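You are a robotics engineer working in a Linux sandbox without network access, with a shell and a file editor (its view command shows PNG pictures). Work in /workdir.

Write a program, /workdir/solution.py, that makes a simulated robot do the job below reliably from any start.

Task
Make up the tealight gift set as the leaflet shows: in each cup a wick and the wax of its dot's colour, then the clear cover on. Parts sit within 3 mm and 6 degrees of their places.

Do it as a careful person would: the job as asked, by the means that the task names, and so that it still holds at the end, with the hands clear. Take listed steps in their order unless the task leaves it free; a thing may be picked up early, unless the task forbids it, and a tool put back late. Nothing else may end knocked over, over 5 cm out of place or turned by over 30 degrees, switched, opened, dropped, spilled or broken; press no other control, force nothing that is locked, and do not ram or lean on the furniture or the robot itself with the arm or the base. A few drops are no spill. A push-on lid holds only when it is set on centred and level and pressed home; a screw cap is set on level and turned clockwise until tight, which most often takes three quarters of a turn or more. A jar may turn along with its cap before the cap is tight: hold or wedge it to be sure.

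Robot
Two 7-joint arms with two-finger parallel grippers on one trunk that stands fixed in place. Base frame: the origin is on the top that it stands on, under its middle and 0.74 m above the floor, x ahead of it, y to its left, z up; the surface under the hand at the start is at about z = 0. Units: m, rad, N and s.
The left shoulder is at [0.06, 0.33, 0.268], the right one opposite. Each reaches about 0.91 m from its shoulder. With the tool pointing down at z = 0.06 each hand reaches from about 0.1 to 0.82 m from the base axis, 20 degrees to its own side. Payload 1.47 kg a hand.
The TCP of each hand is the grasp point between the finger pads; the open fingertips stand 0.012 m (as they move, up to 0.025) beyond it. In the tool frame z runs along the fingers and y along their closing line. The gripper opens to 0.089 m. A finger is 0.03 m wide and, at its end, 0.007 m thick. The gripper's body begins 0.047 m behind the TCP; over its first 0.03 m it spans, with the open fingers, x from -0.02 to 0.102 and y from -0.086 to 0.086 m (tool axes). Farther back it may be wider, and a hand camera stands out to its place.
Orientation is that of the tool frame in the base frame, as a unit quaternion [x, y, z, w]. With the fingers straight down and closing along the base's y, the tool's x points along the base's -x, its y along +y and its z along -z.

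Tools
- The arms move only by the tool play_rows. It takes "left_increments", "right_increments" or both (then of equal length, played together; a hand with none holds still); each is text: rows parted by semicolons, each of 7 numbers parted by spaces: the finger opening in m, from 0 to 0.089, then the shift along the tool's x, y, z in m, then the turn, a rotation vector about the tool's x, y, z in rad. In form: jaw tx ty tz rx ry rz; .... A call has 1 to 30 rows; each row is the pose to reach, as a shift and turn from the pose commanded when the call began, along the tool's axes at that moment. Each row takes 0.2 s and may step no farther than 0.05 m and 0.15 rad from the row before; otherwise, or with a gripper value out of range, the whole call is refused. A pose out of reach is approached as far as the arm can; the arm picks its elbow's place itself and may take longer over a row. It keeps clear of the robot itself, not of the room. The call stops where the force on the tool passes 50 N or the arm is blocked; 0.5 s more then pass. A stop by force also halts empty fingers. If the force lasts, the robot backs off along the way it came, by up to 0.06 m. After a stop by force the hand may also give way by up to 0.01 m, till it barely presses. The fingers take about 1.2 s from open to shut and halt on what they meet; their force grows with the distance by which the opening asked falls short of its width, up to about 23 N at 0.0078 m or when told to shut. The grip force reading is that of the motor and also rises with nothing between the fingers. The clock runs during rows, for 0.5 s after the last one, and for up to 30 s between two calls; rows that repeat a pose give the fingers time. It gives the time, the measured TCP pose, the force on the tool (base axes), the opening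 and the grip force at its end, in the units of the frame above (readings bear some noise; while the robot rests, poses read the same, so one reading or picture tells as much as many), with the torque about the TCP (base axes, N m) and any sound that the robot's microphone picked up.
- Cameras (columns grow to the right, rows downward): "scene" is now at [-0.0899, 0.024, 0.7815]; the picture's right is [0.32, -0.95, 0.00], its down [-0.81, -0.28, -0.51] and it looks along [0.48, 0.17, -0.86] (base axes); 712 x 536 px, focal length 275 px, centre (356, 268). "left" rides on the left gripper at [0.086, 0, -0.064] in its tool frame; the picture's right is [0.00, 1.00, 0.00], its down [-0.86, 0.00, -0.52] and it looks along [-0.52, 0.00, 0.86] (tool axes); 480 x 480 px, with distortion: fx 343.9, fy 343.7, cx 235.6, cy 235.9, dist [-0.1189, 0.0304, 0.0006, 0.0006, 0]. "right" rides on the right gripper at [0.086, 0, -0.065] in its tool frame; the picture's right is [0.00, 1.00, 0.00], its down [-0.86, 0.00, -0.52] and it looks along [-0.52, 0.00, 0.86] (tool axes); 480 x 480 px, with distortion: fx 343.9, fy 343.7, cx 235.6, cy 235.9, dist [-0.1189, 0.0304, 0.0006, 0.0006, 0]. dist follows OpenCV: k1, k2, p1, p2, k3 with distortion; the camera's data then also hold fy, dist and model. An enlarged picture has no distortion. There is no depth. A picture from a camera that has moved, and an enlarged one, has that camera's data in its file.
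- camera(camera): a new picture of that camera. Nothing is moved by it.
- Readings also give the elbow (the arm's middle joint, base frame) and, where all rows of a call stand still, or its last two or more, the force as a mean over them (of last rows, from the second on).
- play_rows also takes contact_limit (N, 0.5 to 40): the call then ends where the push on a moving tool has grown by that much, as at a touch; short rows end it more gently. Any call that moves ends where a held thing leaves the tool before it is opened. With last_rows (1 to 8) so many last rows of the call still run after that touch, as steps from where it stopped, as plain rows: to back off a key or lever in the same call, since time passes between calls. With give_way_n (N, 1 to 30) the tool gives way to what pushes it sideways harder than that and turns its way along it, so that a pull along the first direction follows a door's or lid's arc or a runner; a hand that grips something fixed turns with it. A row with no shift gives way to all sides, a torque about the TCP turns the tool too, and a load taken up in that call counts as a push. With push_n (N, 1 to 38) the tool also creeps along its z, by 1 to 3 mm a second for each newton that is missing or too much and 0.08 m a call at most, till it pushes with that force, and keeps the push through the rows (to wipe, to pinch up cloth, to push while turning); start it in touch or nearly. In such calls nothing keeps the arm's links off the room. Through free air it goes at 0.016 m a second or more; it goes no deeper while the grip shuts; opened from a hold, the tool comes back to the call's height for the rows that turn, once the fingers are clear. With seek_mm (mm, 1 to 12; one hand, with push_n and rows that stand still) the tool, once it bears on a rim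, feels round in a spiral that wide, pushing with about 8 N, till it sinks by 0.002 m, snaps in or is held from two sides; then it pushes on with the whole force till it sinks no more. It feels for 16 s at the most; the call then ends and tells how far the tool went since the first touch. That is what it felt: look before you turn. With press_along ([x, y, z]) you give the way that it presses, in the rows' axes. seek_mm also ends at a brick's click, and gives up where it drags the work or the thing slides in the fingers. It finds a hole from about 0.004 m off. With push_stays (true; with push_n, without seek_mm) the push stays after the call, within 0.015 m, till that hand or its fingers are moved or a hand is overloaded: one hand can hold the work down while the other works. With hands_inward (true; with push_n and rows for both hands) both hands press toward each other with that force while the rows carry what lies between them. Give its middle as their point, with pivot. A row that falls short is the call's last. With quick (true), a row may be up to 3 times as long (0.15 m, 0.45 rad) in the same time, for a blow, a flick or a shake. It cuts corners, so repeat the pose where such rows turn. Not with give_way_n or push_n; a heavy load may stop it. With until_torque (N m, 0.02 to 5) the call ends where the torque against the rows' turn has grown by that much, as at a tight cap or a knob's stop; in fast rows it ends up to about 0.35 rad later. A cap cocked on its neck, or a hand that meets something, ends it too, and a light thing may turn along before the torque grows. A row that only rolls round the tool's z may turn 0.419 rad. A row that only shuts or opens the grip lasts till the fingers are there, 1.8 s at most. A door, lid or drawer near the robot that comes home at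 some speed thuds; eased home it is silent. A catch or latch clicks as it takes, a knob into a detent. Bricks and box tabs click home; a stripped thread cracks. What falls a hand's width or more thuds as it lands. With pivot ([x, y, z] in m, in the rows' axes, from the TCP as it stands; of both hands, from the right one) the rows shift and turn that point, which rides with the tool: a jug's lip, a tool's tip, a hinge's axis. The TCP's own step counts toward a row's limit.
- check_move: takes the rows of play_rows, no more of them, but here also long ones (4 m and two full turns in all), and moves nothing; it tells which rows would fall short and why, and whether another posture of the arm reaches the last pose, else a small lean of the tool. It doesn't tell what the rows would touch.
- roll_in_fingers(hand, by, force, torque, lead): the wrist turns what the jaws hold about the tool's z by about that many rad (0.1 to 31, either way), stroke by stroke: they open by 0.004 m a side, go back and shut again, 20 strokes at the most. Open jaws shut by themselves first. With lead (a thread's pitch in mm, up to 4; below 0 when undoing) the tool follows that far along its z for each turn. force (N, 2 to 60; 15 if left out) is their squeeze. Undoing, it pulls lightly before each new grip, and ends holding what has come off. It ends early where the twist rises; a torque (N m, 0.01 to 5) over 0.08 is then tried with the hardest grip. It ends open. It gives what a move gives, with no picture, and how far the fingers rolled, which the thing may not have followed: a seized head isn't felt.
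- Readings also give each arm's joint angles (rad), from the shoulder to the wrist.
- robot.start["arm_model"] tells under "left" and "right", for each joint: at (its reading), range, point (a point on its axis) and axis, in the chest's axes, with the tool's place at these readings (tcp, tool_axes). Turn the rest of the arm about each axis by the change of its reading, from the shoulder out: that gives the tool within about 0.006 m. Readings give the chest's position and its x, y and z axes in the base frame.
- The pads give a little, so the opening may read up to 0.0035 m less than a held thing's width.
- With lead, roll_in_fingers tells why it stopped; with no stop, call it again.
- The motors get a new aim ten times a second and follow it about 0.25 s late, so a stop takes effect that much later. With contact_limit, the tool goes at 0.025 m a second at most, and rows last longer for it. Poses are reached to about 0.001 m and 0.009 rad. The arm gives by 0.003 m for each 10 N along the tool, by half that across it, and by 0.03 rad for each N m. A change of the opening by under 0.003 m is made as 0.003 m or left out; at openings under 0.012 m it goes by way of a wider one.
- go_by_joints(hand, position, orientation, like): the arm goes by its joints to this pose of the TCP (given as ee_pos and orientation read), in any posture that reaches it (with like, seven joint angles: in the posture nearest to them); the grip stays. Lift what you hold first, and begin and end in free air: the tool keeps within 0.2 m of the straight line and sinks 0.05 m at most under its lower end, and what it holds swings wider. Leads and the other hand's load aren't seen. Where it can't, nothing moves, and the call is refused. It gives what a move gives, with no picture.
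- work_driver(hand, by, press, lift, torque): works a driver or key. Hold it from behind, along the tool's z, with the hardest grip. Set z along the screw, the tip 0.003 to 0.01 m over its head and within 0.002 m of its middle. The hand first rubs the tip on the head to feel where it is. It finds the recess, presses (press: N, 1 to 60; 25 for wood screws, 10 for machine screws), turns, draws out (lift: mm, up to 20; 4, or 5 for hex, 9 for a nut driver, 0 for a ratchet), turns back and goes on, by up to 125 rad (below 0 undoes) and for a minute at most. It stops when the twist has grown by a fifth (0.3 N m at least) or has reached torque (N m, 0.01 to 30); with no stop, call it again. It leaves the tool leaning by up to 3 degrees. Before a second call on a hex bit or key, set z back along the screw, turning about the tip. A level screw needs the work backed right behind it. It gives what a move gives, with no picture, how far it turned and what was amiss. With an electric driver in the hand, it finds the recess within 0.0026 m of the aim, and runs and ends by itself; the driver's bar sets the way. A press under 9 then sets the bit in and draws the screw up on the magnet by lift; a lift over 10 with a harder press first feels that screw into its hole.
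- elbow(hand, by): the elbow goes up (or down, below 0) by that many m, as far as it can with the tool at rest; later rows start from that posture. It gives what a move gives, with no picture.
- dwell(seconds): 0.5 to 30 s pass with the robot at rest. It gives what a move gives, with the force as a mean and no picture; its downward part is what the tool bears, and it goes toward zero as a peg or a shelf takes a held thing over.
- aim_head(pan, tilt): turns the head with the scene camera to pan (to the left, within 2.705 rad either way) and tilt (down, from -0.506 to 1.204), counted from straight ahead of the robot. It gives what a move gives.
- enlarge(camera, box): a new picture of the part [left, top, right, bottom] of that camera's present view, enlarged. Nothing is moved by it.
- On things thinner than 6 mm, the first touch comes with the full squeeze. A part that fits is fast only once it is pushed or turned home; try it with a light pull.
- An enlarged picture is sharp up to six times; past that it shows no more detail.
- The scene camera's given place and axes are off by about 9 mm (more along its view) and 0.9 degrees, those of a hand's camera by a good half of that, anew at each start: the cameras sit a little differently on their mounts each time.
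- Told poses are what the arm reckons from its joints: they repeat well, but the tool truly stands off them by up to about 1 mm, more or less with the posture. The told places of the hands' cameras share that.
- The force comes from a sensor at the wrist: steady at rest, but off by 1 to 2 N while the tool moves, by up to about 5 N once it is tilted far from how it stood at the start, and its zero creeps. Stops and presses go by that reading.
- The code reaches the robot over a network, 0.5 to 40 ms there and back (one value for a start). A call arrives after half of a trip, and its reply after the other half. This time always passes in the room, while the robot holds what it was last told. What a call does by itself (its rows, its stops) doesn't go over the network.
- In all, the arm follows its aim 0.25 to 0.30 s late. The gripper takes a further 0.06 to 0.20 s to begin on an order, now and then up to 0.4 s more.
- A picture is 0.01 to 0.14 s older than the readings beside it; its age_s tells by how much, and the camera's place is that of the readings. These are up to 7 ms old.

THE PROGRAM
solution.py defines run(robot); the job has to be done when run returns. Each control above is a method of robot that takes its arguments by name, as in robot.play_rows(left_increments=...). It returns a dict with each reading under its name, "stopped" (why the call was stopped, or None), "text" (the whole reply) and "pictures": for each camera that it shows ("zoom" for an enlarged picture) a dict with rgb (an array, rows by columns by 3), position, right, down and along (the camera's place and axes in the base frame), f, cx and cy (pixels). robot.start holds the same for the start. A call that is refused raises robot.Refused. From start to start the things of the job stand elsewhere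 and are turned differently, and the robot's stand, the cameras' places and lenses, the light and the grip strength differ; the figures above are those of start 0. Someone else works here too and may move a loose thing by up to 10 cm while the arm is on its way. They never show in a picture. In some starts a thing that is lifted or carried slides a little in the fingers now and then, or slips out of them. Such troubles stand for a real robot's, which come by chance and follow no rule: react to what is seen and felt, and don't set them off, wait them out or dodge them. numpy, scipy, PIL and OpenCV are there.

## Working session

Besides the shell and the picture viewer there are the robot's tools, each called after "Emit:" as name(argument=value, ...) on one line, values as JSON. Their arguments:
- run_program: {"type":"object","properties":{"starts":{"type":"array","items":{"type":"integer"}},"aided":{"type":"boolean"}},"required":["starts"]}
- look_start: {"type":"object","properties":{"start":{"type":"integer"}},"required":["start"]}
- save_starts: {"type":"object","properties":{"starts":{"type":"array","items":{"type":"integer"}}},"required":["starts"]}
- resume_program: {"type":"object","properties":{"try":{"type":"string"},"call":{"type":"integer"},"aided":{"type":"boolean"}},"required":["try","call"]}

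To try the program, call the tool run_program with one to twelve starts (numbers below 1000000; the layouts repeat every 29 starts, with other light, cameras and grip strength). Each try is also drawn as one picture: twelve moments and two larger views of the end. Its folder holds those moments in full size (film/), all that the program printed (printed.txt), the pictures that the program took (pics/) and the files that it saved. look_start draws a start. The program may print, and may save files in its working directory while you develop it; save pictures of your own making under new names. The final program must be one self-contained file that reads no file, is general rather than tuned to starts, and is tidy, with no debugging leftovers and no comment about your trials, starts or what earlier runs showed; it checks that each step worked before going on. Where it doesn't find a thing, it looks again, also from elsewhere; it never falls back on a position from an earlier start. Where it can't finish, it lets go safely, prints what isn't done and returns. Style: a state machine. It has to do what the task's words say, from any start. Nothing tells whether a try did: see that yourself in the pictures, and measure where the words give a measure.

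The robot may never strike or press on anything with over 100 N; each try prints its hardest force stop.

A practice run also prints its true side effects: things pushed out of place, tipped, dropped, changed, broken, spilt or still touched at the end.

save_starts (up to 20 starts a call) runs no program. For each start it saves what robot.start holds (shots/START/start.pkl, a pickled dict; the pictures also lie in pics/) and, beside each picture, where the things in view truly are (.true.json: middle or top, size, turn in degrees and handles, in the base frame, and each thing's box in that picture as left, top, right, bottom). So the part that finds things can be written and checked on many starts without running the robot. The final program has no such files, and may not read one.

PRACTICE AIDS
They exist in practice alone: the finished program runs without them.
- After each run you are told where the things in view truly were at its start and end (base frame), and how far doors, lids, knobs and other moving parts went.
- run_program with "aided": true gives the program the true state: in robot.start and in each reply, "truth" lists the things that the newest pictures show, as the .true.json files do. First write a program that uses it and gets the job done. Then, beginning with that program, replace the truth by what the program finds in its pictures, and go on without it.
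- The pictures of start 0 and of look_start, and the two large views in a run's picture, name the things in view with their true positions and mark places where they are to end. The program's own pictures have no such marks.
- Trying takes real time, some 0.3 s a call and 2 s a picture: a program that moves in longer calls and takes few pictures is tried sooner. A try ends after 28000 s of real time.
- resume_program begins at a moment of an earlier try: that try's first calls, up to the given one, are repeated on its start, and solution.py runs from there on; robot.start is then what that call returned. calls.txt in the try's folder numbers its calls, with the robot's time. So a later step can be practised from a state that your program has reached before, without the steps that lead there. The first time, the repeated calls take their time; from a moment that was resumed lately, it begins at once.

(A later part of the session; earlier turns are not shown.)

```bash
cd /workdir && cat src/m_machine.py
```

```text
# ---------------------------------------------------------------- the state machine

LAYERS = ("cup", "wick", "wax")
SEAT_LEVEL = {"cup": POCKET_FLOOR, "wick": POCKET_FLOOR + CUP_FLOOR, "wax": POCKET_FLOOR + CUP_FLOOR, "cover": POCKET_FLOOR}
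# For each layer: how high over its seat a part first meets something, the push in N, and how far short it may stop.
INSERTION = {"cup": (0.008, 7, 0.002), "wick": (0.003, 2, 0.004), "wax": (0.038, 3, 0.008), "cover": (0.008, 9, 0.002)}
HOVER_LEVEL = 0.08
SURE = {"cover": 0.6, "wick": 0.53, "cup": 0.6, **dict.fromkeys(WAXES, 0.6)}
MOST_SETBACKS, MOST_RELAYS = 8, 6


class Setback(Exception):
    """Something didn't work out; once the hand is clear the machine goes on with the state `then`, or a new survey."""

    def __init__(self, trouble, then=None):
        super().__init__(trouble)
        self.then = then


def require(condition, trouble, then=None):
    if not condition:
        raise Setback(trouble, then)


def settled(part):
    """A measured part, set exactly upright or exactly on the table or a board where it nearly is."""
    if part.kind != "cover" and part.tilt < (0.25 if part.kind == "wick" else 0.1):
        part = replace(part, foot=part.middle - UP * SIZES[part.kind][1] / 2, axes=np.eye(3))
    gap = BOARD_TOP * (part.lowest > BOARD_TOP / 2) - part.lowest
    return part.shifted(UP * gap) if abs(gap) < 0.003 else part


def squeezed(part):
    """A part in the tool frame, as the closing pads leave it: centred between them and square to them."""
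    axes = rot("y", np.arctan2(part.up[0], part.up[2])) @ rot("z", np.pi * (part.axes[1, 1] < 0))
    return replace(part, foot=part.top * [1, 0, 1] - axes[:, 2] * SIZES[part.kind][1], axes=axes)


def lowered(views, level):
    """Views in which what rests on a level appears to rest on the table."""
    return [view.within(UP * level, np.eye(3)) for view in views]


def on_holder(part):
    return part.lowest > BOARD_TOP + 0.003


def measure(views, guess):
    """A loose part near a guess, as the views show it."""
    level = (guess.lowest - BOARD_TOP / 2) * on_holder(guess)
    views, guess = lowered(views, level), guess.shifted(-UP * level)
    if guess.kind == "cover":
        part = fit_cover(views, flat_pose(guess), 0.008)
    elif guess.kind == "wick":
        part = fit_wick(views, guess)
    else:
        part = fit_round(views, guess.kind, guess.middle[:2])
        part.score *= looks_like(views, part)
    return settled(part.shifted(UP * level))


def measure_seated(views, seat):
    """The part that sits on a seat, as the views show it; None if there is none or it sits badly."""
    hidden = SEAT_LEVEL["cup"] + SIZES["cup"][1] if seat.kind in WAXES else PLATFORM_TOP + 0.002
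    part = refit([view.above(hidden) for view in views], seat, 0.002, 0.02 if seat.kind == "cover" else 0.08)
    in_place = np.linalg.norm(part.middle - seat.middle) < 0.003 and part.tilt < (0.03 if seat.kind == "cover" else 0.1)
    return part if in_place and part.score > 0.48 and looks_like(views, part) else None


def candidates(views, kind, area, taken, level=0.0):
    """What may be loose parts of a kind within an area and on or just over a level, likeliest first."""
    low = lowered(views, level)
    if kind == "cover":
        guesses = [Part(kind, *frame_of(pose)) for pose in cover_guesses(low, area, 3)]
    elif kind == "wick":
        guesses = wick_guesses(low, area, 14 if len(views) > 2 else 4, taken)
    else:
        guesses = [Part(kind, np.r_[spot, 0]) for spot in round_spots(low, kind, area, 3 if kind in WAXES[:3] else 10)]
    return sorted((measure(views, guess.shifted(UP * level)) for guess in guesses), key=lambda part: -part.score)


class Machine:
    """Each state is a method that does one thing, checks it and returns the next state."""

    def __init__(self, robot):
        self.robot, self.arm, self.scene = robot, Arm(robot, "left"), Scene()
        self.planner = Planner(self.arm.model, self.scene)
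        self.mount, self.sweep, self.sweeps, self.ghosts = np.zeros(6), [], 0, []
        self.colours, self.steps, self.step, self.begun = None, [], None, set()
        self.part = self.held = self.goal = None
        self.setbacks, self.relays = Counter(), Counter()

    def run(self):
        state = self.make_room
        while state and self.setbacks[self.step] <= MOST_SETBACKS + 2:
            try:
                state = state()
            except (Setback, self.robot.Refused, ValueError, IndexError) as trouble:
                print(f"{self.describe(self.step)}: {trouble}")
                self.setbacks[self.step] += 1
                then = getattr(trouble, "then", None) or (self.survey if self.sweeps else self.make_room)
                state = partial(self.recover, then if self.setbacks[self.step] <= MOST_SETBACKS else self.finish)
        undone = [self.describe(step) for step in self.steps if step not in self.scene.seated]
        print("The gift set is made up." if self.steps and not undone else f"Not done: {', '.join(undone) or 'everything'}.")

    # ---- helpers

    def describe(self, step):
        if step is None:
            return "looking round"
        return "the cover" if step[0] == "cover" else f"the {step[0]} at the {self.colours[step[1]]} dot"

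    def kind(self, step):
        return self.colours[step[1]] if step[0] == "wax" else step[0]

    def seat(self, step):
        """Where a step's part belongs."""
        along = 0 if step[0] == "cover" else POCKET_X[step[1]]
        return Part(self.kind(step), np.array([along, 0, SEAT_LEVEL[step[0]]])).out_of(*frame_of(self.scene.holder))

    def pose(self):
        return Pose(self.arm.place, self.arm.axes, self.arm.joints)

    def load(self):
        """The held part in the base frame."""
        return self.held.out_of(self.arm.place, self.arm.axes)

    def spheres(self, opening=None):
        """The hand as it is, or at another opening while it is empty, and its load."""
        if self.held:
            return np.vstack([hand_spheres(self.arm.width), part_spheres(self.held)])
        return hand_spheres(opening or self.arm.width)

    def snap(self, box=None):
        """A view of the hand camera, or an enlarged one of a box of its picture."""
        if box:
            picture = self.robot.enlarge(camera="left", box=box)["pictures"]["zoom"]
        else:
            self.arm.read(self.robot.dwell(seconds=0.5))
            picture = self.robot.camera(camera="left")["pictures"]["left"]
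        view = View(picture, self.arm.place, self.arm.axes, self.mount)
        return view.without(hull_points(self.load())) if self.held else view

    def snap_between_fingers(self, box):
        return self.snap(box).within(self.arm.place, self.arm.axes).whole()

    def moved(self, ran):
        require(ran, "the move was cut short")

    def travel(self, goal):
        require(goal.joints is not None, "no pose of the hand is clear and in reach")
        self.goal = goal
        self.moved(self.arm.follow(*self.planner.path(self.planner.route(self.pose(), goal, self.spheres()))))
        require(not self.held or self.has_hold(self.held.kind), "the part slipped out")

    def view_from(self, pose):
        self.travel(pose)
        if not self.held and self.arm.jaw < WIDE_OPEN:
            self.arm.grip(WIDE_OPEN)
        return self.snap()

    def look(self, point, distance=0.2, details=()):
        """Two views of a point from different sides, and for each of the details two enlarged ones."""
        views, enlarged = [], [[] for _ in details]
        for _ in range(2):
            views.append(self.view_from(self.planner.viewpoint(point, self.spheres(WIDE_OPEN), self.pose(), views, distance)))
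            for detail, pair in zip(details, enlarged):
                pair.append(self.snap(views[-1].box_round(detail, 0.036)))
        return views, enlarged

    def has_hold(self, kind):
        return abs(self.arm.width - PINCH_WIDTH[kind]) < (0.0012 if kind == "wick" else 0.002)

    def let_go(self):
        self.arm.grip(release_opening(self.held.kind))
        self.held = None
        self.moved(self.arm.shift(UP * 0.05))

    def is_new(self, part):
        """Whether a find is neither a known part nor a picture on something tall."""
        clear = min(solid(np.r_[part.middle[:2], 0.055]) for solid in self.scene.obstacles) > -0.01
        rivals = self.scene.loose + [other for other in self.scene.parts() if other.kind == part.kind]
        return clear and all(distance_to(other, part.middle) > 0.006 for other in rivals)

    def adopt(self, finds):
        """Adds the best of some finds to the loose parts, as far as they are sure, new and wanted."""
        for part in sorted(finds, key=lambda part: -part.score):
            if part.score > SURE[part.kind] and self.missing(part.kind) > 0 and self.is_new(part):
                self.scene.loose.append(part)

    def taken(self, points):
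        return np.min([solid(points) - 0.003 for solid in self.scene.known()] + [solid(points) for solid in self.scene.obstacles], 0) < 0.001

    def missing(self, kind):
        wanted = sum(self.kind(step) == kind for step in self.steps if step not in self.scene.seated)
        return wanted - sum(part.kind == kind for part in self.scene.loose + [self.held] if part)

    def map_obstacles(self):
        wood, known = wood_tones(self.sweep), self.scene.known()
        self.scene.boards = find_boards(self.sweep, wood)
        self.scene.obstacles = find_obstacles(self.sweep, wood, lambda points: np.min([solid(points) for solid in known], 0))

    def examine(self, pocket):
        """Looks at a pocket, or for None at the cover's seat, and records what sits there."""
        steps = [step for step in self.steps if step[1] == pocket and step[0] in self.begun]
        middle = self.seat(steps[-1]).middle
        views, enlarged = self.look(middle, 0.24) if pocket is None else self.look(middle, details=[middle])
        holder, share = track_holder(views, self.scene.holder, [i for i in self.scene.empty_pockets() if i != pocket])
        if share > 0.3:
            self.scene.holder = holder
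        hidden = False
        for step in reversed(steps):
            part = self.seat(step) if hidden else measure_seated(enlarged[0] if enlarged else views, self.seat(step))
            self.note("examined", step, share, part, part and (part.middle - self.seat(step).middle) * 1000)
            self.scene.seated.pop(step, None)
            if part:
                self.scene.seated[step] = part.into(*frame_of(self.scene.holder))
                hidden |= part.kind in WAXES

    # ---- states

    def make_room(self):
        """Parks the right arm high up and lifts the left hand over the table."""
        right = Arm(self.robot, "right")
        right.read(self.robot.elbow(hand="right", by=0.3))
        right.shift([-0.03, 0, 0.1])
        self.moved(right.swing(np.array([0.1, -0.6, 0, 1.6, 0, 0.9, np.clip(right.joints[6], -2.5, 2.5)])))
        self.moved(self.arm.glide(np.array([np.clip(self.arm.place[0], 0.3, 0.38), min(self.arm.place[1], 0.65), 0.33])))
        self.arm.read(self.robot.elbow(hand="left", by=0.3))
        return self.survey

    def survey(self):
        """Sweeps the camera over the table, each time along another path, and finds the holder."""
        axes = pointing(np.pi / 2 + np.pi * (self.sweeps // 2 % 2), 0.45)
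        stations = [(0.38 - 0.11 * ((i + self.sweeps) % 2), y, 0.29) for i, y in enumerate(np.linspace(-0.2, 0.7, 10))]
        self.sweep, self.sweeps = [], self.sweeps + 1
        for station in stations[::1 if self.arm.place[1] < 0.25 else -1]:
            places = (station - axes @ CAMERA_PLACE)[None]
            pose = self.planner.easiest(places, axes[None], self.scene.crowding(self.spheres(WIDE_OPEN), places, axes[None], 0.01))
            if pose.joints is not None:
                self.sweep.append(self.view_from(pose))
        pose = find_holder(self.sweep)
        if self.colours is None:
            require(pose is not None, "the holder is not in sight")
            self.scene.holder = pose
            return self.calibrate
        views = facing_views(self.sweep, self.scene.holder[:2])
        fits = [track_holder(views, self.scene.holder, self.scene.empty_pockets())]
        if pose is not None:
            fits.append(track_holder(facing_views(self.sweep, pose[:2]), np.r_[pose, 0], self.scene.empty_pockets(), 0.004))
        holder, share = max(fits, key=lambda fit: fit[1])
        self.note("holder", holder, [fit[1] for fit in fits])
        require(share > 0.4, "the holder is not in sight")
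        self.scene.holder = holder
        return self.inspect if self.begun and not self.held else self.take_stock

    def calibrate(self):
        """Looks at the empty holder from all round, and at the fingers, to fit the camera's mount; reads the dots."""
        views = [view for view in self.sweep if holder_guesses(view)]
        self.map_obstacles()
        middle = placed(self.scene.holder, UP * 0.02)
        for yaw, lean in ((1.2, 0.5), (1.2, 0.0), (2.9, 0.1), (4.5, 0.0), (4.5, 0.5)):
            pose = self.planner.viewpoint(middle, self.spheres(WIDE_OPEN), self.pose(), (), 0.19, yaw + np.array([0, -0.4, 0.4]), lean + np.array([0, 0.3, -0.3]))
            if pose.joints is not None:
                views.append(self.view_from(pose))
        self.arm.grip(0.04)
        fingers = self.snap_between_fingers(views[-1].box_round(self.arm.place + 0.012 * self.arm.axes[:, 2], 0.042))
        mount = self.mount.copy()
        holder, share = calibrate(views, fingers, self.arm.width, self.mount, self.scene.holder)
        colours = [colour_at(views, dot) for dot in placed(holder, DOTS)]
        self.note("calibrated", holder, self.mount, share, colours)
        if share < 0.55 or set(colours) != set(WAXES):
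            self.mount[:] = mount
            raise Setback("the holder and its dots don't read clearly")
        self.scene.holder, self.colours = np.r_[holder, 0], colours
        pockets = np.argsort(columns(placed(holder, POCKETS))).tolist()
        self.steps = [*product(LAYERS, pockets), ("cover", None)]
        return self.take_stock

    def inspect(self):
        """Looks again at what has been assembled."""
        for pocket in [None] if "cover" in self.begun else range(4):
            self.examine(pocket)
        return self.take_stock

    def take_stock(self):
        """Finds the loose parts in the sweep, but for the wicks."""
        self.scene.loose = [part for part in self.scene.loose if part.kind == "wick"]
        for kind in ("cover", *WAXES, "cup"):
            if self.missing(kind) > 0:
                self.adopt(part for part in candidates(self.sweep, kind, WORK_AREA, self.taken) if self.scene.to_holder(part.middle * [1, 1, 0]) > 0)
        self.map_obstacles()
        return self.choose if self.held else self.seek_wicks

    def seek_wicks(self):
        """Finds the wicks that aren't known yet; what the sweep shows only faintly gets a closer look."""
        looks = 0
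        for guess in candidates(self.sweep, "wick", WORK_AREA, self.taken) if self.missing("wick") > 0 else []:
            if self.missing("wick") == 0 or looks == 7:
                break
            if guess.score > 0.7:
                self.adopt([guess])
            elif self.is_new(guess) and all(np.linalg.norm(guess.middle - ghost) > 0.012 for ghost in self.ghosts):
                views, looks = self.look(guess.middle)[0], looks + 1
                finds = [measure(views, guess), *candidates(views, "wick", guess.middle[:2] + [[-0.09], [0.09]], self.taken)]
                self.note("close look", guess, finds[:3])
                self.adopt(finds)
                self.ghosts = self.ghosts[-9:] + [guess.middle]
        return self.search_holder if any(self.missing(kind) > 0 for kind in SIZES) else self.choose

    def search_holder(self):
        """Looks on and beside the holder for the parts that are still missing."""
        holder = self.scene.holder
        views = [view for x in (-0.05, 0.05) for view in self.look(placed(holder, [x, 0, 0.03]), 0.22)[0]]
        for kind in [kind for kind in SIZES if self.missing(kind) > 0]:
            finds = [part for level in (0, 0.016, 0.028, 0.04)
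                     for part in candidates(views, kind, holder[:2] + [[-0.14], [0.14]], lambda points: columns(points) < 0, level)]
            self.note("on holder", sorted(finds, key=lambda part: -part.score)[:4])
            self.adopt(finds)
        return self.choose

    def choose(self):
        """Takes up the first step that isn't done, and a part for it; what has strayed onto the holder comes first."""
        self.step = next((step for step in self.steps if step not in self.scene.seated), None)
        if self.step is None:
            return self.finish
        if self.held:
            return self.carry
        parts = [part for part in self.scene.loose if on_holder(part)]
        parts = parts or sorted((part for part in self.scene.loose if part.kind == self.kind(self.step)), key=lambda part: part.tilt)
        require(parts, "no such part is in sight")
        self.part = parts[self.setbacks[self.step] // 2 % len(parts)]
        return self.locate

    def locate(self):
        """Measures the chosen part from close by."""
        kind, middle = self.part.kind, self.part.middle
        views, enlarged = self.look(middle, 0.27 if kind == "cover" else 0.2, [middle] * (kind == "wick"))
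        found = measure(views, self.part)
        for pair in enlarged:
            found = settled(refit(pair, measure(pair, found), 0.002, 0.08))
        self.scene.loose.remove(self.part)
        self.note("located", found)
        require(found.score > SURE[kind], "the part is not where it was")
        self.scene.loose.append(found)
        self.part = found
        return self.grasp

    def grasp(self):
        """Takes the part and lifts it."""
        arm, part = self.arm, self.part
        pose = self.planner.picking(part, self.seat(self.step))
        require(pose.joints is not None, "there is no room to take the part")
        self.note("pick", pose.place, pose.axes[:, 2], pose.cost, part.into(pose.place, pose.axes))
        arm.grip(approach_opening(part.kind))
        self.travel(self.planner.beside(pose, -APPROACH * pose.axes[:, 2]))
        shift, likeness = level_shift(self.snap(), part, 0.004)
        self.note("shift", shift, likeness)
        self.scene.loose.remove(part)
        require(likeness > 0.3, "the part has been moved")
        self.moved(arm.glide(pose.place + shift - 0.015 * pose.axes[:, 2], pose.axes))
        arm.glide(pose.place + shift, pose.axes, contact_limit=3)
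        require(np.linalg.norm(arm.place - pose.place - shift) < 0.003, "the fingers met something")
        if part.kind == "wick" and part.tilt > 1.45:
            arm.shift(UP * -0.003, step=0.001, contact_limit=2.5)
            self.note("sunk", arm.place - pose.place - shift)
        arm.grip(max(PINCH_WIDTH[part.kind] - 0.005, 0))
        require(self.has_hold(part.kind), "the fingers missed the part")
        self.held = squeezed(part.shifted(shift).into(arm.place, arm.axes))
        self.begun.add(self.step[0])
        self.moved(arm.shift(UP * 0.02))
        self.moved(arm.shift(-0.04 * arm.axes[:, 2]))
        require(self.has_hold(part.kind), "the part slipped out")
        return self.carry

    def carry(self):
        """Brings the held part over its seat, and measures both in the same place."""
        seat = self.seat(self.step)
        pose = self.planner.seating(seat, self.held)
        if pose.joints is None:
            return self.set_down
        shift = UP * (HOVER_LEVEL - seat.foot[2]) + (seat.axes[:, 1] * 0.07 if seat.kind == "cover" else 0)
        view = self.view_from(self.planner.beside(pose, shift))
        holder, share = track_holder([view], self.scene.holder, self.scene.empty_pockets())
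        self.note("holder", holder, share)
        require(share > 0.4, "the holder has been moved")
        self.scene.holder = holder
        box = view.box_round(self.load().middle, 0.05 if seat.kind == "cover" else 0.036)
        held = fit_held(self.snap_between_fingers(box), self.held)
        self.note("held", self.held, held)
        require(self.has_hold(held.kind), "the part slipped out")
        require(held.score > 0.5, "the part doesn't show clearly between the fingers", self.set_down)
        self.held = held
        return self.insert

    def insert(self):
        """Lowers the held part onto its seat and lets go."""
        arm, seat, (entry, push, short) = self.arm, self.seat(self.step), INSERTION[self.step[0]]
        axes = upright_along(self.load().up).T @ arm.axes
        if seat.kind == "cover":
            axes = rot("z", wrap(2 * (self.scene.holder[2] - flat_pose(self.load())[2])) / 2) @ axes
        aim = place = seat.foot - axes @ self.held.foot
        fingers = hand_spheres(arm.width)
        short += max(PLATFORM_TOP - (place[2] + fingers[:, :3] @ axes[2] - fingers[:, 3]).min(), 0)
        if seat.kind in WAXES:
            tip = placed(self.scene.holder, self.scene.seated["wick", self.step[1]].top)
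            aim = place + (tip - seat.foot) * [1, 1, 0]
        self.moved(arm.glide(aim + UP * (HOVER_LEVEL - seat.foot[2]), axes))
        for _ in range(2):
            self.moved(arm.glide(aim + UP * (entry + 0.005), axes, contact_limit=3))
        threaded = seat.kind not in WAXES or (arm.glide(aim + UP * (entry - 0.008), axes, step=0.003, contact_limit=push)
                                              and arm.glide(place + UP * (entry - 0.017), axes, step=0.003, contact_limit=push))
        if threaded:
            arm.glide(place - UP * 0.002, axes, step=0.003, contact_limit=push)
        self.note("inserted", arm.place - place, aim - place)
        if arm.place[2] - place[2] > short and seat.kind in ("cup", "cover"):
            arm.play(np.zeros((3, 6)), push_n=9, seek_mm=5, press_along=(-UP @ arm.axes).round(4).tolist())
            self.note("sought", arm.place - place)
        require(self.has_hold(seat.kind), "the part slipped out")
        require(arm.place[2] - place[2] < short, "the part doesn't go in", (self.carry, self.set_down)[self.setbacks[self.step] % 2])
        self.let_go()
        return self.verify

    def verify(self):
        """Checks that the part sits on its seat."""
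        self.examine(self.step[1])
        require(self.step in self.scene.seated, "the part doesn't sit right")
        return self.choose

    def set_down(self):
        """Leaves the held part on a free spot, from where it can be taken anew."""
        pose = self.planner.setting_down(self.planner.rests(self.held.kind), self.held)
        require(pose.joints is not None, "there is no room to set the part down")
        self.note("set down", pose.place, pose.axes[:, 2], pose.cost, self.held.out_of(pose.place, pose.axes))
        self.travel(self.planner.beside(pose, UP * 0.05))
        self.moved(self.arm.glide(pose.place + UP * 0.012, pose.axes))
        self.arm.glide(pose.place - UP * 0.008, pose.axes, step=0.002, contact_limit=2)
        self.note("touched", self.arm.place - pose.place)
        part = self.held.out_of(pose.place, pose.axes)
        self.let_go()
        if part.kind != "cover" and part.tilt < 0.8:
            part = Part(part.kind, np.r_[part.foot[:2], part.lowest])
        self.scene.loose.append(part)
        self.part = part
        self.relays[self.step] += 1
        require(self.relays[self.step] <= MOST_RELAYS, "the part can't be taken so that it goes on its seat", self.finish)
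        return self.locate if self.step and part.kind == self.kind(self.step) else self.choose

    def recover(self, then):
        """Gets the hand clear after a setback."""
        if self.goal:
            self.planner.shunned.append(self.goal)
        if self.held and not self.has_hold(self.held.kind):
            self.held, then = None, then if then == self.finish else self.survey
        if not self.held:
            self.arm.grip(min(max(self.arm.jaw, self.arm.width + 0.008), WIDE_OPEN))
        if self.arm.place[2] < 0.1:
            self.arm.shift(UP * 0.03)
            self.arm.shift(UP * 0.01 - 0.03 * self.arm.axes[:, 2])
        return then

    def finish(self):
        """Sets down what is still held and takes the hand away."""
        if self.held:
            self.set_down()
        places, axes = np.array([[0.3, 0.3, 0.32]]), pointing(np.pi)[None]
        self.travel(self.planner.easiest(places, axes, np.zeros(1)))

    def note(self, *args):
        pass


def run(robot):
    Machine(robot).run()
```

```bash
cd /workdir && cat src/g_room.py src/f_wicks.py
```

```text
# ---------------------------------------------------------------- the cover and the things round the work

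ROOM = np.array([[0.0, -0.44], [0.76, 1.0]])
BASKET, BASKET_RIM, BASKET_LOAD = (0.15, 0.115), 0.085, 0.15
LEAFLET, LEAFLET_TOP = (0.21, 0.0965), 0.265
OTHER_TOP = 0.045


def outside(*excess):
    """Distance from a solid, given by how far points lie beyond each of its bounds; negative inside."""
    return np.sqrt(sum(np.maximum(e, 0) ** 2 for e in excess)) + np.minimum(np.maximum.reduce(excess), 0)


def slab(pose, half_x, half_y, top):
    """The distance function of a block that stands on the table."""
    def distance(points):
        u, v, z = np.moveaxis(local(pose, points), -1, 0)
        return outside(np.abs(u) - half_x, np.abs(v) - half_y, z - top)
    return distance


def heap(pose, half_x, half_y, wall, slope, top):
    """The distance function of a block whose top rises from its walls with a slope."""
    def distance(points):
        u, v, z = np.moveaxis(local(pose, points), -1, 0)
        u, v = np.abs(u) - half_x, np.abs(v) - half_y
        roof = (z - wall + slope * (np.maximum(u, v) if wall else v)) / np.hypot(1, slope)
        return np.maximum(outside(u, v, z - top), roof)
    return distance


def best_matches(image, cells, weights, reach, count):
    """Poses (x, y, yaw) where the pattern weights(u, v) best matches a map, for a pattern like after half a turn."""
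    step = cells[1, 0, 0] - cells[0, 0, 0]
    offsets = table_cells(np.outer([-1, 1], [1, 1]) * (reach // step) * step + [[0], [1e-6]], step)
    yaws = np.arange(0, np.pi, step / reach)
    scores = np.array([cv2.filter2D(np.float32(image), -1, np.float32(weights(*np.moveaxis(
        offsets @ rot("z", yaw)[:2, :2], -1, 0))), borderType=cv2.BORDER_CONSTANT) for yaw in yaws])
    best, poses = scores.max(0), []
    for _ in range(count):
        i, j = np.unravel_index(best.argmax(), best.shape)
        poses.append(np.r_[cells[i, j], yaws[scores[:, i, j].argmax()]])
        best[np.linalg.norm(cells - cells[i, j], axis=2) < reach / 3] = -np.inf
    return poses


def leaflet_weights(u, v):
    gap = outside(np.abs(u) - LEAFLET[0], np.abs(v) - LEAFLET[1])
    return -np.sign(gap) * (np.abs(gap) < 0.02)


def rim_weights(u, v):
    gap = outside(np.abs(u) - BASKET[0] + 0.025, np.abs(v) - BASKET[1] + 0.025) - 0.0235
    return np.exp(-(gap / 0.004) ** 2) - 0.4 * np.exp(-(gap / 0.01) ** 2)


def polish(score, pose, reach, steps=2):
    """Searches ever finer grids for the flat pose with the best score; returns both."""
    for _ in range(5):
        shifts = np.linspace(-reach, reach, 2 * steps + 1)
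        poses = pose + grid(shifts, shifts, np.linspace(-3, 3, 5) * min(reach, 0.01))
        reach, steps = reach / 2, 2
        scores = score(poses)
        pose = poses[scores.argmax()]
    return scores.max(), pose


def all_placed(poses, points):
    return points @ rot("z", poses[:, 2]).transpose(0, 2, 1) + (poses * [1, 1, 0])[:, None]


def step_across(views, images, poses, inner, outer):
    """For each pose, the mean fall of the images from inner points to outer ones, up to 1."""
    total, count = np.zeros((2, len(poses)))
    for view, image in zip(views, images):
        if not view.shows(view.project(placed(poses[0], inner))).any():
            continue
        a, b = (view.project(all_placed(poses, points)) for points in (inner, outer))
        seen = view.shows(a) & view.shows(b)
        total += (np.tanh(sample(image, a) - sample(image, b)) * seen).sum(1)
        count += seen.sum(1)
    return total / (count + len(inner) / 2)


def loop(half_x, half_y, z, grow, corner=0.0):
    """Points along a rectangle that is grown outward, without its corners."""
    x, y = np.linspace(corner - half_x, half_x - corner, 14), np.linspace(corner - half_y, half_y - corner, 10)
    return np.vstack([grid(x, [-half_y - grow, half_y + grow], [z]), grid([-half_x - grow, half_x + grow], y, [z])])


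def flat_pose(part):
    return np.r_[part.foot[:2], np.arctan2(part.axes[1, 0], part.axes[0, 0])]


def fit_cover(views, pose, shift):
    """The cover near a flat pose, standing on a board, the table or the holder; a sure find scores over 0.6."""
    radius, height = SIZES["cover"]
    images = [view.warmth / -0.12 for view in views]
    fits = []
    for level in (0, BOARD_TOP, POCKET_FLOOR):
        def points(grow):
            label = grid(np.array([-1, 1]) * (LABEL_HALF_LENGTH - grow), np.linspace(-0.02, 0.02, 10), [level + height])
            return np.vstack([loop(COVER_HALF_LENGTH, radius, level + height, grow, 0.004)[[*range(10), *range(18, 48)]], label])

        inner, outer = points(-0.0025), points(0.0025)
        score, found = polish(lambda poses: step_across(views, images, poses, inner, outer), pose, shift)
        fits.append(Part("cover", np.r_[found[:2], level], rot("z", found[2]), score))
    cover = max(fits, key=lambda part: part.score)
    heading = grid(np.linspace(-0.02, 0.02, 30), np.linspace(0.003, 0.013, 8), [height])
    ink = step_across(views, [view.light for view in views], flat_pose(cover)[None],
                      heading * [1, -1, 1] + UP * cover.foot[2], heading + UP * cover.foot[2])
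    return replace(cover, axes=cover.axes @ rot("z", np.pi * (ink[0] < 0)))


def cover_guesses(views, area, count):
    """Flat poses where the views show a warm label between two hazy halves."""
    def weights(u, v):
        body = outside(np.abs(u) - COVER_HALF_LENGTH, np.abs(v) - SIZES["cover"][0])
        label = (body < 0) & (np.abs(u) < LABEL_HALF_LENGTH)
        around = (body > 0.008) & (body < 0.02)
        halves = (body < 0) & ~label
        return 0.6 * label / label.sum() + 0.4 * around / around.sum() - halves / halves.sum()

    cells = table_cells(area, 0.004)
    wood = wood_tones(views)
    images = [np.where(np.abs(view.tint) < 0.15, np.clip(view.warmth - wood[0] - wood[1], -0.2, 0), -0.1) for view in views]
    return best_matches(mosaic(views, images, cells, 0.052), cells, weights, 0.13, count)


def wood_tones(views):
    cells = table_cells(WORK_AREA, 0.01)
    return np.median(np.concatenate([flat[seen] for flat, seen in (flatten(v, v.tones, cells, 0) for v in views)]), 0)


def find_boards(views, wood):
    """The cork boards, as (pose, half length, half width)."""
    cells = table_cells(WORK_AREA)
    images = [np.sign(cv2.blur(view.warmth, (5, 5)) - wood[0] - wood[1] - 0.2) for view in views]
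    cork = np.uint8(mosaic(views, images, cells, BOARD_TOP) > 0)
    count, labels = cv2.connectedComponents(cv2.morphologyEx(cork, cv2.MORPH_OPEN, round_kernel(0.016 / MAP_STEP)))
    boards = []
    for patch in (cells[labels == i] for i in range(1, count)):
        if len(patch) * MAP_STEP ** 2 > 0.004:
            middle, size, angle = cv2.minAreaRect(np.float32(patch * 1000))
            boards.append((np.r_[np.array(middle) / 1000, np.radians(angle)], *(np.array(size) / 2000 + MAP_STEP / 2)))
    return boards


def distance_to(part, points):
    radius, height = SIZES[part.kind]
    u, v, z = np.moveaxis((points - part.foot) @ part.axes, -1, 0)
    if part.kind == "cover":
        return outside(np.abs(u) - COVER_HALF_LENGTH, np.abs(v) - radius, np.abs(z - height / 2) - height / 2)
    across = np.hypot(u, v)
    if part.kind == "wick":
        return np.minimum(outside(across - radius, np.abs(z - DISC_HEIGHT / 2) - DISC_HEIGHT / 2),
                          outside(across - STEM_RADIUS, np.abs(z - height / 2) - height / 2))
    return outside(across - radius, np.abs(z - height / 2) - height / 2)


def find_obstacles(views, wood, known):
    """Distance functions of the leaflet, the basket and whatever else hides the table but isn't known."""
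    cells = table_cells(ROOM, 0.005)
    pale = [np.tanh((wood[0] + wood[1] - 0.09 - cv2.blur(view.warmth, (3, 3))) / 0.05) for view in views]
    grey = [np.where(view.hues < 0, image, 0) for view, image in zip(views, pale)]
    found = []

    def unexplained(images, z):
        points = np.dstack([cells, np.full(cells.shape[:2], 0.012)])
        free = np.min([distance(points) for distance in [known, *found]], 0) > 0.012
        return np.where(free, mosaic(views, images, cells, z), -1)

    def leaflet_score(poses):
        return step_across(views, grey, poses, loop(*LEAFLET, 0, -0.004), loop(*LEAFLET, 0, 0.004))

    def rim_score(poses):
        rim = loop(*BASKET, BASKET_RIM, -0.0015, 0.03)
        return sum(step_across(views, bright, poses, rim, loop(*BASKET, BASKET_RIM, grow, 0.03)) for grow in (-0.006, 0.003)) / 2

    guess = best_matches(unexplained(grey, 0), cells, leaflet_weights, 0.26, 1)[0]
    score, pose = polish(leaflet_score, guess, 0.012, 3)
    if score > 0.2:
        found.append(heap(pose, *np.add(LEAFLET, 0.007), 0, LEAFLET_TOP / LEAFLET[1], LEAFLET_TOP + 0.01))
    bright = [view.paleness for view in views]
    ridges = [cv2.blur(np.tanh(pale_detail(view, 0.011)), (5, 5)) * (image > 0) for view, image in zip(views, grey)]
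    guesses = best_matches(np.maximum(unexplained(ridges, BASKET_RIM), 0), cells, rim_weights, 0.2, 3)
    score, pose = max((polish(rim_score, guess, 0.006, 3) for guess in guesses), key=lambda fit: fit[0])
    if score > 0.2:
        found.append(heap(pose, *np.add(BASKET, 0.001), BASKET_RIM + 0.002, 1.3, BASKET_LOAD))
    rest = cv2.morphologyEx(np.uint8(unexplained(pale, 0.01) > 0.6), cv2.MORPH_OPEN, round_kernel(11))
    gaps = np.float32(ndimage.distance_transform_edt(1 - rest) * 0.005) if rest.any() else np.ones(rest.shape, np.float32)

    def others(points):
        index = np.clip((points[..., :2] - ROOM[0]) / 0.005, 0, np.array(gaps.shape) - 1)
        return outside(sample(gaps, index[..., ::-1]) - 0.005, points[..., 2] - OTHER_TOP)

    return found + [others]


# ---------------------------------------------------------------- finding wicks

def pale_detail(view, width):
    """What is paler than its surroundings and narrower than `width`, about 1 for a wick."""
    return cv2.morphologyEx(view.paleness, cv2.MORPH_TOPHAT, round_kernel(width * view.table_scale)) * view.open


def wick_guesses(views, area, count, taken):
    """Standing, leaning or lying poses along which the views agree on a pale line; taken(points) rules places out."""
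    step = 0.002
    cells = table_cells(area, step)
    free = ~taken(np.dstack([cells, np.full(cells.shape[:2], 0.015)]))
    lines = [cv2.GaussianBlur(np.tanh(np.maximum(pale_detail(view, 0.007) - 0.3, 0) * 2), (0, 0), 0.0007 * view.table_scale)
             for view in views]
    blots = [np.tanh(np.maximum(pale_detail(view, 0.02) - 0.7, 0)) for view in views]
    levels = np.arange(0.003, 0.045, 0.004)
    layers = [np.pad(np.sqrt(mosaic(views, lines, cells, z, free) + 0.01), 20) for z in levels]
    axes = np.concatenate([[np.eye(3)] * 2, tilted([0.7, 0.9, 1.15, 1.4], 32), tilted([1.73] * 2, 32)])
    heights = foot_height("wick", axes[:, 2, 2])
    heights[[1, *range(-32, 0)]] += BOARD_TOP
    best, which = np.zeros(free.shape), np.zeros(free.shape, int)
    for n, (axis, height) in enumerate(zip(axes[:, :, 2], heights)):
        score = 0
        for x, y, z in np.outer([0.008, 0.014, 0.02, 0.026, 0.032], axis) + UP * height:
            layer = layers[np.abs(levels - z).argmin()]
            score = score + layer[20 + round(x / step):, 20 + round(y / step):][:len(best), :best.shape[1]] / 5
        if n < 2:
            score += 0.3 * mosaic(views, blots, cells, height + 0.001, free)
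        which[score > best] = n
        best = np.maximum(best, score)
    guesses = []
    for _ in range(count):
        i, j = np.unravel_index((best * free).argmax(), best.shape)
        guesses.append(Part("wick", np.r_[cells[i, j], heights[which[i, j]]], axes[which[i, j]]))
        best[np.linalg.norm(cells - cells[i, j], axis=2) < 0.014] = 0
    return guesses


def wick_contrast(view, feet, axes, gap):
    """How wick-like poses look in a view, summed over the stem and the disc, and the weight of what is seen."""
    along = np.array([0.006, 0.011, 0.016, 0.021, 0.026, 0.031, 0.036, 0.042, 0.047, -0.009])
    points = feet[:, None] + along[:, None] * axes[:, None, :, 2]
    pixels, across = normals(view, points, axes[:, None, :, 2])
    scale = view.scale(feet[0])
    across *= (STEM_RADIUS + max(gap, 0.0012)) * scale
    change = sample(view.tones, pixels) - sample(view.tones, np.array([pixels + across, pixels - across]))
    pale, shaded = (change @ PALENESS).min(0), (change @ [-3, -3, -3]).min(0)
    ridge = np.tanh(np.maximum(np.maximum(pale, shaded), -0.2) / 0.9)
    spread = np.linalg.norm(pixels[:, 6] - pixels[:, 0], axis=1) / scale / 0.03
    seen = view.shows(pixels) * np.clip(2 * spread - 0.3, 0.05, 1)[:, None]
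    stem = (ridge * seen)[:, :7].sum(1) - (np.maximum(ridge, 0) * seen)[:, 7:].sum(1)

    rim, tangents = (v @ axes.transpose(0, 2, 1) for v in circle(UP * DISC_HEIGHT / 2, SIZES["wick"][0], 12))
    pixels, across = normals(view, feet[:, None] + rim, tangents)
    across *= gap * scale
    change = np.linalg.norm((sample(view.tones, pixels + across) - sample(view.tones, pixels - across)) * EDGE_GAIN, axis=2)
    shown = view.shows(pixels) * 0.4
    return stem + (np.tanh(change / 0.3) * shown).sum(1), seen[:, :7].sum(1) + shown.sum(1)


def fit_wick(views, guess):
    """The pose of a wick near a guess; a sure find scores over 0.6."""
    views = facing_views(views, guess.middle[:2])
    if not views:
        return guess

    def score(feet, axes, gap):
        contrast, seen = np.sum([wick_contrast(view, feet, axes, gap) for view in views], 0)
        return contrast / (np.maximum(seen, 18) + 1) - 40 * afloat("wick", feet, axes)

    rounds = [(0.0018, 0.003, 0.15), (0.0016, 0.002, 0.1), (0.0012, 0.001, 0.05), (0.0008, 0.0006, 0.03), (0.0007, 0.0004, 0.02)]
    slanted = tilted([0.5, 0.7, 0.9, 1.1, 1.3, 1.5, 1.73], 32)
    starts = [resting("wick", guess.foot[:2], 0.009, 0.0015, np.eye(3)[None], 0),
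              (guess.foot + np.outer(np.arange(-6, 6) * 0.002, guess.up), np.tile(guess.axes, (12, 1, 1))),
              *(resting("wick", (guess.foot + share * (guess.top - guess.foot))[:2], 0.003, 0.003, slanted, share)
                for share in (0, 0.6))]
    return max((climb("wick", score, feet, axes, rounds, 0.5) for feet, axes in starts), key=lambda part: part.score)
```

```bash
cd /workdir && cat src/b_view.py src/c_holder.py
```

```text
# ---------------------------------------------------------------- pictures

CAMERA_PLACE = np.array([0.086, 0, -0.0645])
CAMERA_AXES = rot("y", -0.5434) @ rot("z", np.pi / 2)
PALENESS = np.float32([-6, -6, 3])


class View:
    """A picture of the hand camera, with the tool's told pose. `mount` is the shared correction of the camera's seat."""

    def __init__(self, picture, place, axes, mount):
        self.rgb, self.mount = picture["rgb"], mount
        self.told_place, self.told_axes = place + axes @ CAMERA_PLACE, axes @ CAMERA_AXES
        self.focal = np.array([picture["f"], picture.get("fy", picture["f"])], float)
        self.middle = np.array([picture["cx"], picture["cy"]], float)
        self.dist = np.array(picture.get("dist", np.zeros(5)), float)
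        self.size, self.floor = np.array(self.rgb.shape[1::-1]), -np.inf

    @property
    def place(self):
        return self.told_place + self.told_axes @ self.mount[:3]

    @property
    def axes(self):
        return self.told_axes @ turn(self.mount[3:])

    def within(self, place, axes):
        """The same view, with its camera given in the frame (place, axes)."""
        view = copy(self)
        view.told_place, view.told_axes = (self.told_place - place) @ axes, axes.T @ self.told_axes
        return view

    def above(self, level):
        """The same view, with what lies under a level counted as hidden."""
        view = copy(self)
        view.floor = level
        return view

    def without(self, points):
        """The same view, with the hull of these points counted as hidden."""
        view = copy(self)
        hull = cv2.convexHull(self.project(points).astype(np.int32))
        view.open = cv2.fillConvexPoly(self.open.copy(), hull, 0)
        return view

    def whole(self):
        """The same view, with nothing counted as hidden."""
        view = copy(self)
        view.open = np.ones_like(self.open)
        return view

    @cached_property
    def tones(self):
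        """Per pixel log R/G and log G/B, which shadows leave alone, and log brightness."""
        r, g, b = cv2.split(np.log(cv2.GaussianBlur(self.rgb.astype(np.float32), (0, 0), 0.7) + 4))
        return cv2.merge([r - g, g - b, (r + g + b) / 3])

    @cached_property
    def warmth(self):
        return self.tones[..., 0] + self.tones[..., 1]

    @cached_property
    def tint(self):
        """About 0 for wood, cork, grey and cream; high for pink and purple, low for teal."""
        return self.tones[..., 0] - 0.6 * self.tones[..., 1]

    @cached_property
    def light(self):
        return self.tones[..., 2].copy()

    @cached_property
    def paleness(self):
        return self.tones @ PALENESS

    @cached_property
    def hues(self):
        return hue_of(self.tones)

    def project(self, points):
        q = (points - self.place) @ self.axes
        xy = np.clip(q[..., :2] / np.maximum(q[..., 2:], 1e-3), -1.3, 1.3)
        if self.dist.any():
            k1, k2, p1, p2, k3 = self.dist
            x, y = xy[..., 0], xy[..., 1]
            r = x * x + y * y
            gain = 1 + r * (k1 + r * (k2 + r * k3))
            xy = np.stack([x * gain + 2 * p1 * x * y + p2 * (r + 2 * x * x),
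                           y * gain + 2 * p2 * x * y + p1 * (r + 2 * y * y)], -1)
        return xy * self.focal + self.middle

    def on_level(self, pixels, z):
        """Where the pixels' rays meet the level z."""
        matrix = np.array([[self.focal[0], 0, self.middle[0]], [0, self.focal[1], self.middle[1]], [0, 0, 1]])
        xy = cv2.undistortPoints(np.array(pixels, float).reshape(-1, 1, 2), matrix, self.dist).reshape(-1, 2)
        rays = np.c_[xy, np.ones(len(xy))] @ self.axes.T
        return self.place + rays * (z - self.place[2]) / np.minimum(rays[:, 2:], -1e-3)

    def scale(self, point):
        """Pixels per metre at a point."""
        return self.focal[0] / max((point - self.place) @ self.axes[:, 2], 0.02)

    @cached_property
    def table_scale(self):
        return self.scale(self.on_level(self.size / 2, 0.015)[0])

    def box_round(self, point, radius):
        """The square of the picture round a point, as (left, top, right, bottom)."""
        half = min(radius * self.scale(point), self.size.min() / 2)
        middle = np.clip(self.project(point), half, self.size - half)
        return np.r_[middle - half, middle + half].round().astype(int).tolist()

    def shows(self, pixels):
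        return sample(self.open, pixels) > 0.99

    @cached_property
    def open(self):
        """1 where the scene shows, 0 where the black gripper may be in the way."""
        dark = (cv2.blur(self.rgb.max(2), (5, 5)) < 62).astype(np.uint8)
        disc = round_kernel(self.focal[0] / 31)
        return 1 - cv2.dilate(cv2.morphologyEx(dark, cv2.MORPH_OPEN, disc), disc).astype(np.float32)


def round_kernel(size):
    return cv2.getStructuringElement(cv2.MORPH_ELLIPSE, (int(size) | 1, int(size) | 1))


def hue_of(tones):
    """Index into WAXES of the strong colour that each tone shows, or -1."""
    u, v = tones[..., 0], tones[..., 1]
    return np.select([u < -0.2, (v < -0.07) & (u > 0.1) & (u + v > 0.03), (v < -0.1) & (u > 0.08)],
                     [2, 0, 1], -1).astype(np.int8)


def sample(image, pixels):
    """Bilinear reading of an image, 0 outside it."""
    flat = np.asarray(pixels, np.float32).reshape(-1, 2)
    width = 1024
    padded = np.zeros((len(flat) // width + 1, width, 2), np.float32)
    padded.reshape(-1, 2)[:len(flat)] = flat
    values = cv2.remap(image, padded, None, cv2.INTER_LINEAR).reshape((-1,) + image.shape[2:])
    return values[:len(flat)].reshape(np.shape(pixels)[:-1] + image.shape[2:])


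EDGE_GAIN = np.array([2.0, 2.0, 1.0])


def normals(view, points, tangents):
    """A curve's pixels, and its normals there: outward for a loop that runs anticlockwise as seen."""
    pixels = view.project(points)
    along = unit(view.project(points + 1e-4 * tangents) - pixels)
    return pixels, along[..., ::-1] * [-1, 1]


def nearest_edges(view, points, tangents, reach):
    """The strongest edge within `reach` (m) across a curve: its pixels, normals and which are sound."""
    pixels, across = normals(view, points, tangents)
    span = max(reach * view.scale(points.mean(0)), 1.75) + 1
    steps = np.arange(-span, span + 0.01, 0.25)
    probes = pixels[:, None] + across[:, None] * steps[:, None]
    slope = ndimage.gaussian_filter1d(sample(view.tones, probes), 2.5, axis=1, order=1, mode="nearest")
    strength = 4 * np.linalg.norm(slope * EDGE_GAIN, axis=2)
    peak = strength[:, 3:-3].argmax(1) + 3
    before, at, after = (strength[np.arange(len(peak)), peak + k] for k in (-1, 0, 1))
    offset = steps[peak] + 0.125 * np.clip((before - after) / (before - 2 * at + after - 1e-9), -1, 1)
    sound = (at > 0.015) & (at >= before) & (at >= after) & view.shows(probes[:, [0, -1]]).all(1)
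    return pixels + across * offset[:, None], across, sound


def fit_edges(views, curves, guess, reaches, stiffness):
    """Fits the parameters of curves(parameters, view) to the edges in the views; `stiffness` draws them to zero.

    Returns them with the share of the visible curve that lies on an edge.
    """
    x, prior, share = np.array(guess, float), np.diag(np.square(stiffness)), 0.0
    for reach in reaches if views else ():
        found = []
        for view in views:
            points, tangents, visible = curves(x, view)
            pixels, across, sound = nearest_edges(view, points, tangents, reach)
            seen = visible & view.shows(view.project(points)) & (points[:, 2] > view.floor)
            found.append((pixels, across, sound & seen, seen, view.scale(points.mean(0))))

        def misses(y):
            return np.concatenate([((view.project(curves(y, view)[0]) - pixels) * across).sum(1)[used] / scale
                                   for view, (pixels, across, used, _, scale) in zip(views, found)]) * 1000

        miss, step = misses(x), np.zeros(len(x))
        slope = np.column_stack([(misses(x + nudge) - miss) / 1e-5 for nudge in 1e-5 * np.eye(len(x))])
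        for _ in range(10):
            weighted = slope.T / (1 + ((miss + slope @ step) / max(0.15, 250 * reach)) ** 2)
            step = -np.linalg.solve(weighted @ slope + prior + 9 * np.eye(len(x)), weighted @ miss + prior @ x)
        x = x + step
        share = (np.abs(misses(x)) < 0.35).sum() / max(sum(f[3].sum() for f in found), 1)
    return x, share


# ---------------------------------------------------------------- the holder

DOTS = np.array([(x, DOT_Y, DOT_TOP) for x in POCKET_X])
POCKETS = np.array([(x, 0, POCKET_EDGE) for x in POCKET_X])


def coloured_dots(view):
    """The strongly coloured spots of a dot's size, as (hue index, point on the ledge's level)."""
    spots = []
    for hue in range(3):
        _, _, stats, middles = cv2.connectedComponentsWithStats((view.hues == hue).astype(np.uint8))
        for area, middle in zip(stats[1:, 4], middles[1:]):
            if area >= 15:
                point, right, below = view.on_level(middle + [[0, 0], [1, 0], [0, 1]], DOT_TOP)
                if 0.45 < area * np.cross(below - point, right - point)[2] / (np.pi * DOT_RADIUS ** 2) < 1.9:
                    spots.append((hue, point))
    return spots


def holder_likeness(view, pose):
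    """How well a view shows four dots on a grey strip with the grey platform behind it, up to 1."""
    grey = [(x, DOT_Y, LEDGE_TOP) for x in (-0.1, -0.063, -0.051, -0.039, 0, 0.039, 0.051, 0.063, 0.1)]
    grey += [(x, y, PLATFORM_TOP) for x in (-0.1, -0.051, 0, 0.051, 0.1) for y in (-0.02, 0.02)]
    pixels = view.project(placed(pose, np.vstack([DOTS, grey])))
    if not view.shows(pixels[:4]).all():
        return 0.0
    tones = sample(view.tones, pixels)
    strip = np.median(tones[4:13], 0)
    marked = np.linalg.norm(tones[:4] - strip, axis=1) > 0.18
    plain = (np.linalg.norm(tones[4:, :2] - strip[:2], axis=1) < 0.11)[view.shows(pixels[4:])]
    colours = len(set(hue_of(tones[:4])))
    return float(marked.all() and colours == 4 and np.abs(strip[:2]).sum() < 0.4) * plain.sum() / max(len(plain), 12)


def holder_guesses(view):
    """Poses of the holder that the dots in one view speak for, as (likeness, pose), best first."""
    guesses = []
    for (hue_a, a), (hue_b, b) in combinations(coloured_dots(view), 2):
        for i, j in product(range(4), repeat=2):
            gap = POCKET_X[j] - POCKET_X[i]
            if hue_a != hue_b and abs(gap) > 0.06 and abs(np.linalg.norm(b - a) / abs(gap) - 1) < 0.1:
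                yaw = np.arctan2(*((b - a) / gap)[1::-1])
                pose = np.r_[((a + b - rot("z", yaw) @ (DOTS[i] + DOTS[j])) / 2)[:2], yaw]
                guesses.append((holder_likeness(view, pose), pose))
    return sorted((g for g in guesses if g[0] > 0.55), key=lambda g: -g[0])


def find_holder(views):
    """The pose that most views agree on, or None."""
    guesses = [g for view in views for g in holder_guesses(view)[:3]]

    def support(guess):
        return guess[0] + sum(score for score, pose in guesses if np.linalg.norm(pose[:2] - guess[1][:2]) < 0.02
                              and abs(wrap(pose[2] - guess[1][2])) < 0.2)

    return max(guesses, key=support)[1] if guesses else None


def holder_curves(empty):
    """Points and tangents of the holder's edges in its own frame, given its empty pockets."""
    return join([circle(POCKETS[i], POCKET_RADIUS, 40) for i in empty] + [circle(dot, DOT_RADIUS, 24) for dot in DOTS]
                + [rectangle(*BASE_OUTLINE, LEDGE_TOP), rectangle(*PLATFORM_OUTLINE, PLATFORM_TOP)])


def track_holder(views, pose, empty, reach=0.0025):
    """The holder's pose (x, y, yaw, z) near a known one, and the share of its edges that was found."""
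    points, tangents = holder_curves(empty)
    for i in set(range(4)) - set(empty):
        filling = placed(pose, np.vstack([circle([POCKET_X[i], 0, z], 0.022, 12)[0] for z in (0.023, 0.04)]))
        views = [view.without(filling) for view in views]

    def curves(x, _):
        return placed(x, points), tangents @ rot("z", x[2]).T, np.ones(len(points), bool)

    return fit_edges(views, curves, pose, (reach, 0.0012, 0.0006, 0.0005), [0, 0, 0, 300])


def finger_curves(opening):
    """Points and tangents of the fingers' outlines, in the tool frame."""
    lines = (((0.015, 0.003, 0.0016), (0.015, 0.006, 0.0016)), ((0.015, 0.0073, 0.005), (0.015, 0.0073, 0.014)),
             ((-0.015, 0.0001, 0.007), (-0.015, 0.0001, 0.019)), ((0.012, 0, 0.0016), (-0.01, 0, 0.0016)))
    return join(segment(*((x, side * (opening / 2 + y), fingertip(opening) - z) for x, y, z in line), 80)
                for side, line in product((-1, 1), lines))


def calibrate(views, fingers, opening, mount, pose):
    """Fits the camera's mount (in place) and the holder's pose to views of the empty holder and one of the fingers."""
    spots = []
    for view in views:
        for _, point in coloured_dots(view):
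            gaps = np.linalg.norm(placed(pose, DOTS) - point, axis=1)
            if gaps.min() < 0.023:
                spots.append((view, gaps.argmin(), view.project(point)))
    if len(spots) < 8:
        return pose, 0.0
    stiffness = np.r_[0, 0, 0, np.full(3, 1 / 0.006), np.full(3, 1 / 0.015)]

    def dot_misses(x):
        mount[:] = x[3:]
        dots = placed(x[:3], DOTS)
        return np.r_[np.arcsinh(np.concatenate([view.project(dots[i]) - pixel for view, i, pixel in spots])), stiffness * x]

    def curves(x, view):
        mount[:] = x[3:]
        points, tangents = finger_shape if view is fingers else (placed(x[:3], shape[0]), shape[1] @ rot("z", x[2]).T)
        return points, tangents, np.ones(len(points), bool)

    shape, finger_shape = holder_curves(range(4)), finger_curves(opening)
    x = least_squares(dot_misses, np.r_[pose, np.zeros(6)], x_scale=1e-2).x
    x, _ = fit_edges(views, curves, x, (0.002, 0.001), stiffness)
    x, share = fit_edges([*views, fingers], curves, x, (0.002, 0.001, 0.0007), stiffness)
    mount[:] = x[3:]
    return x[:3], share
```

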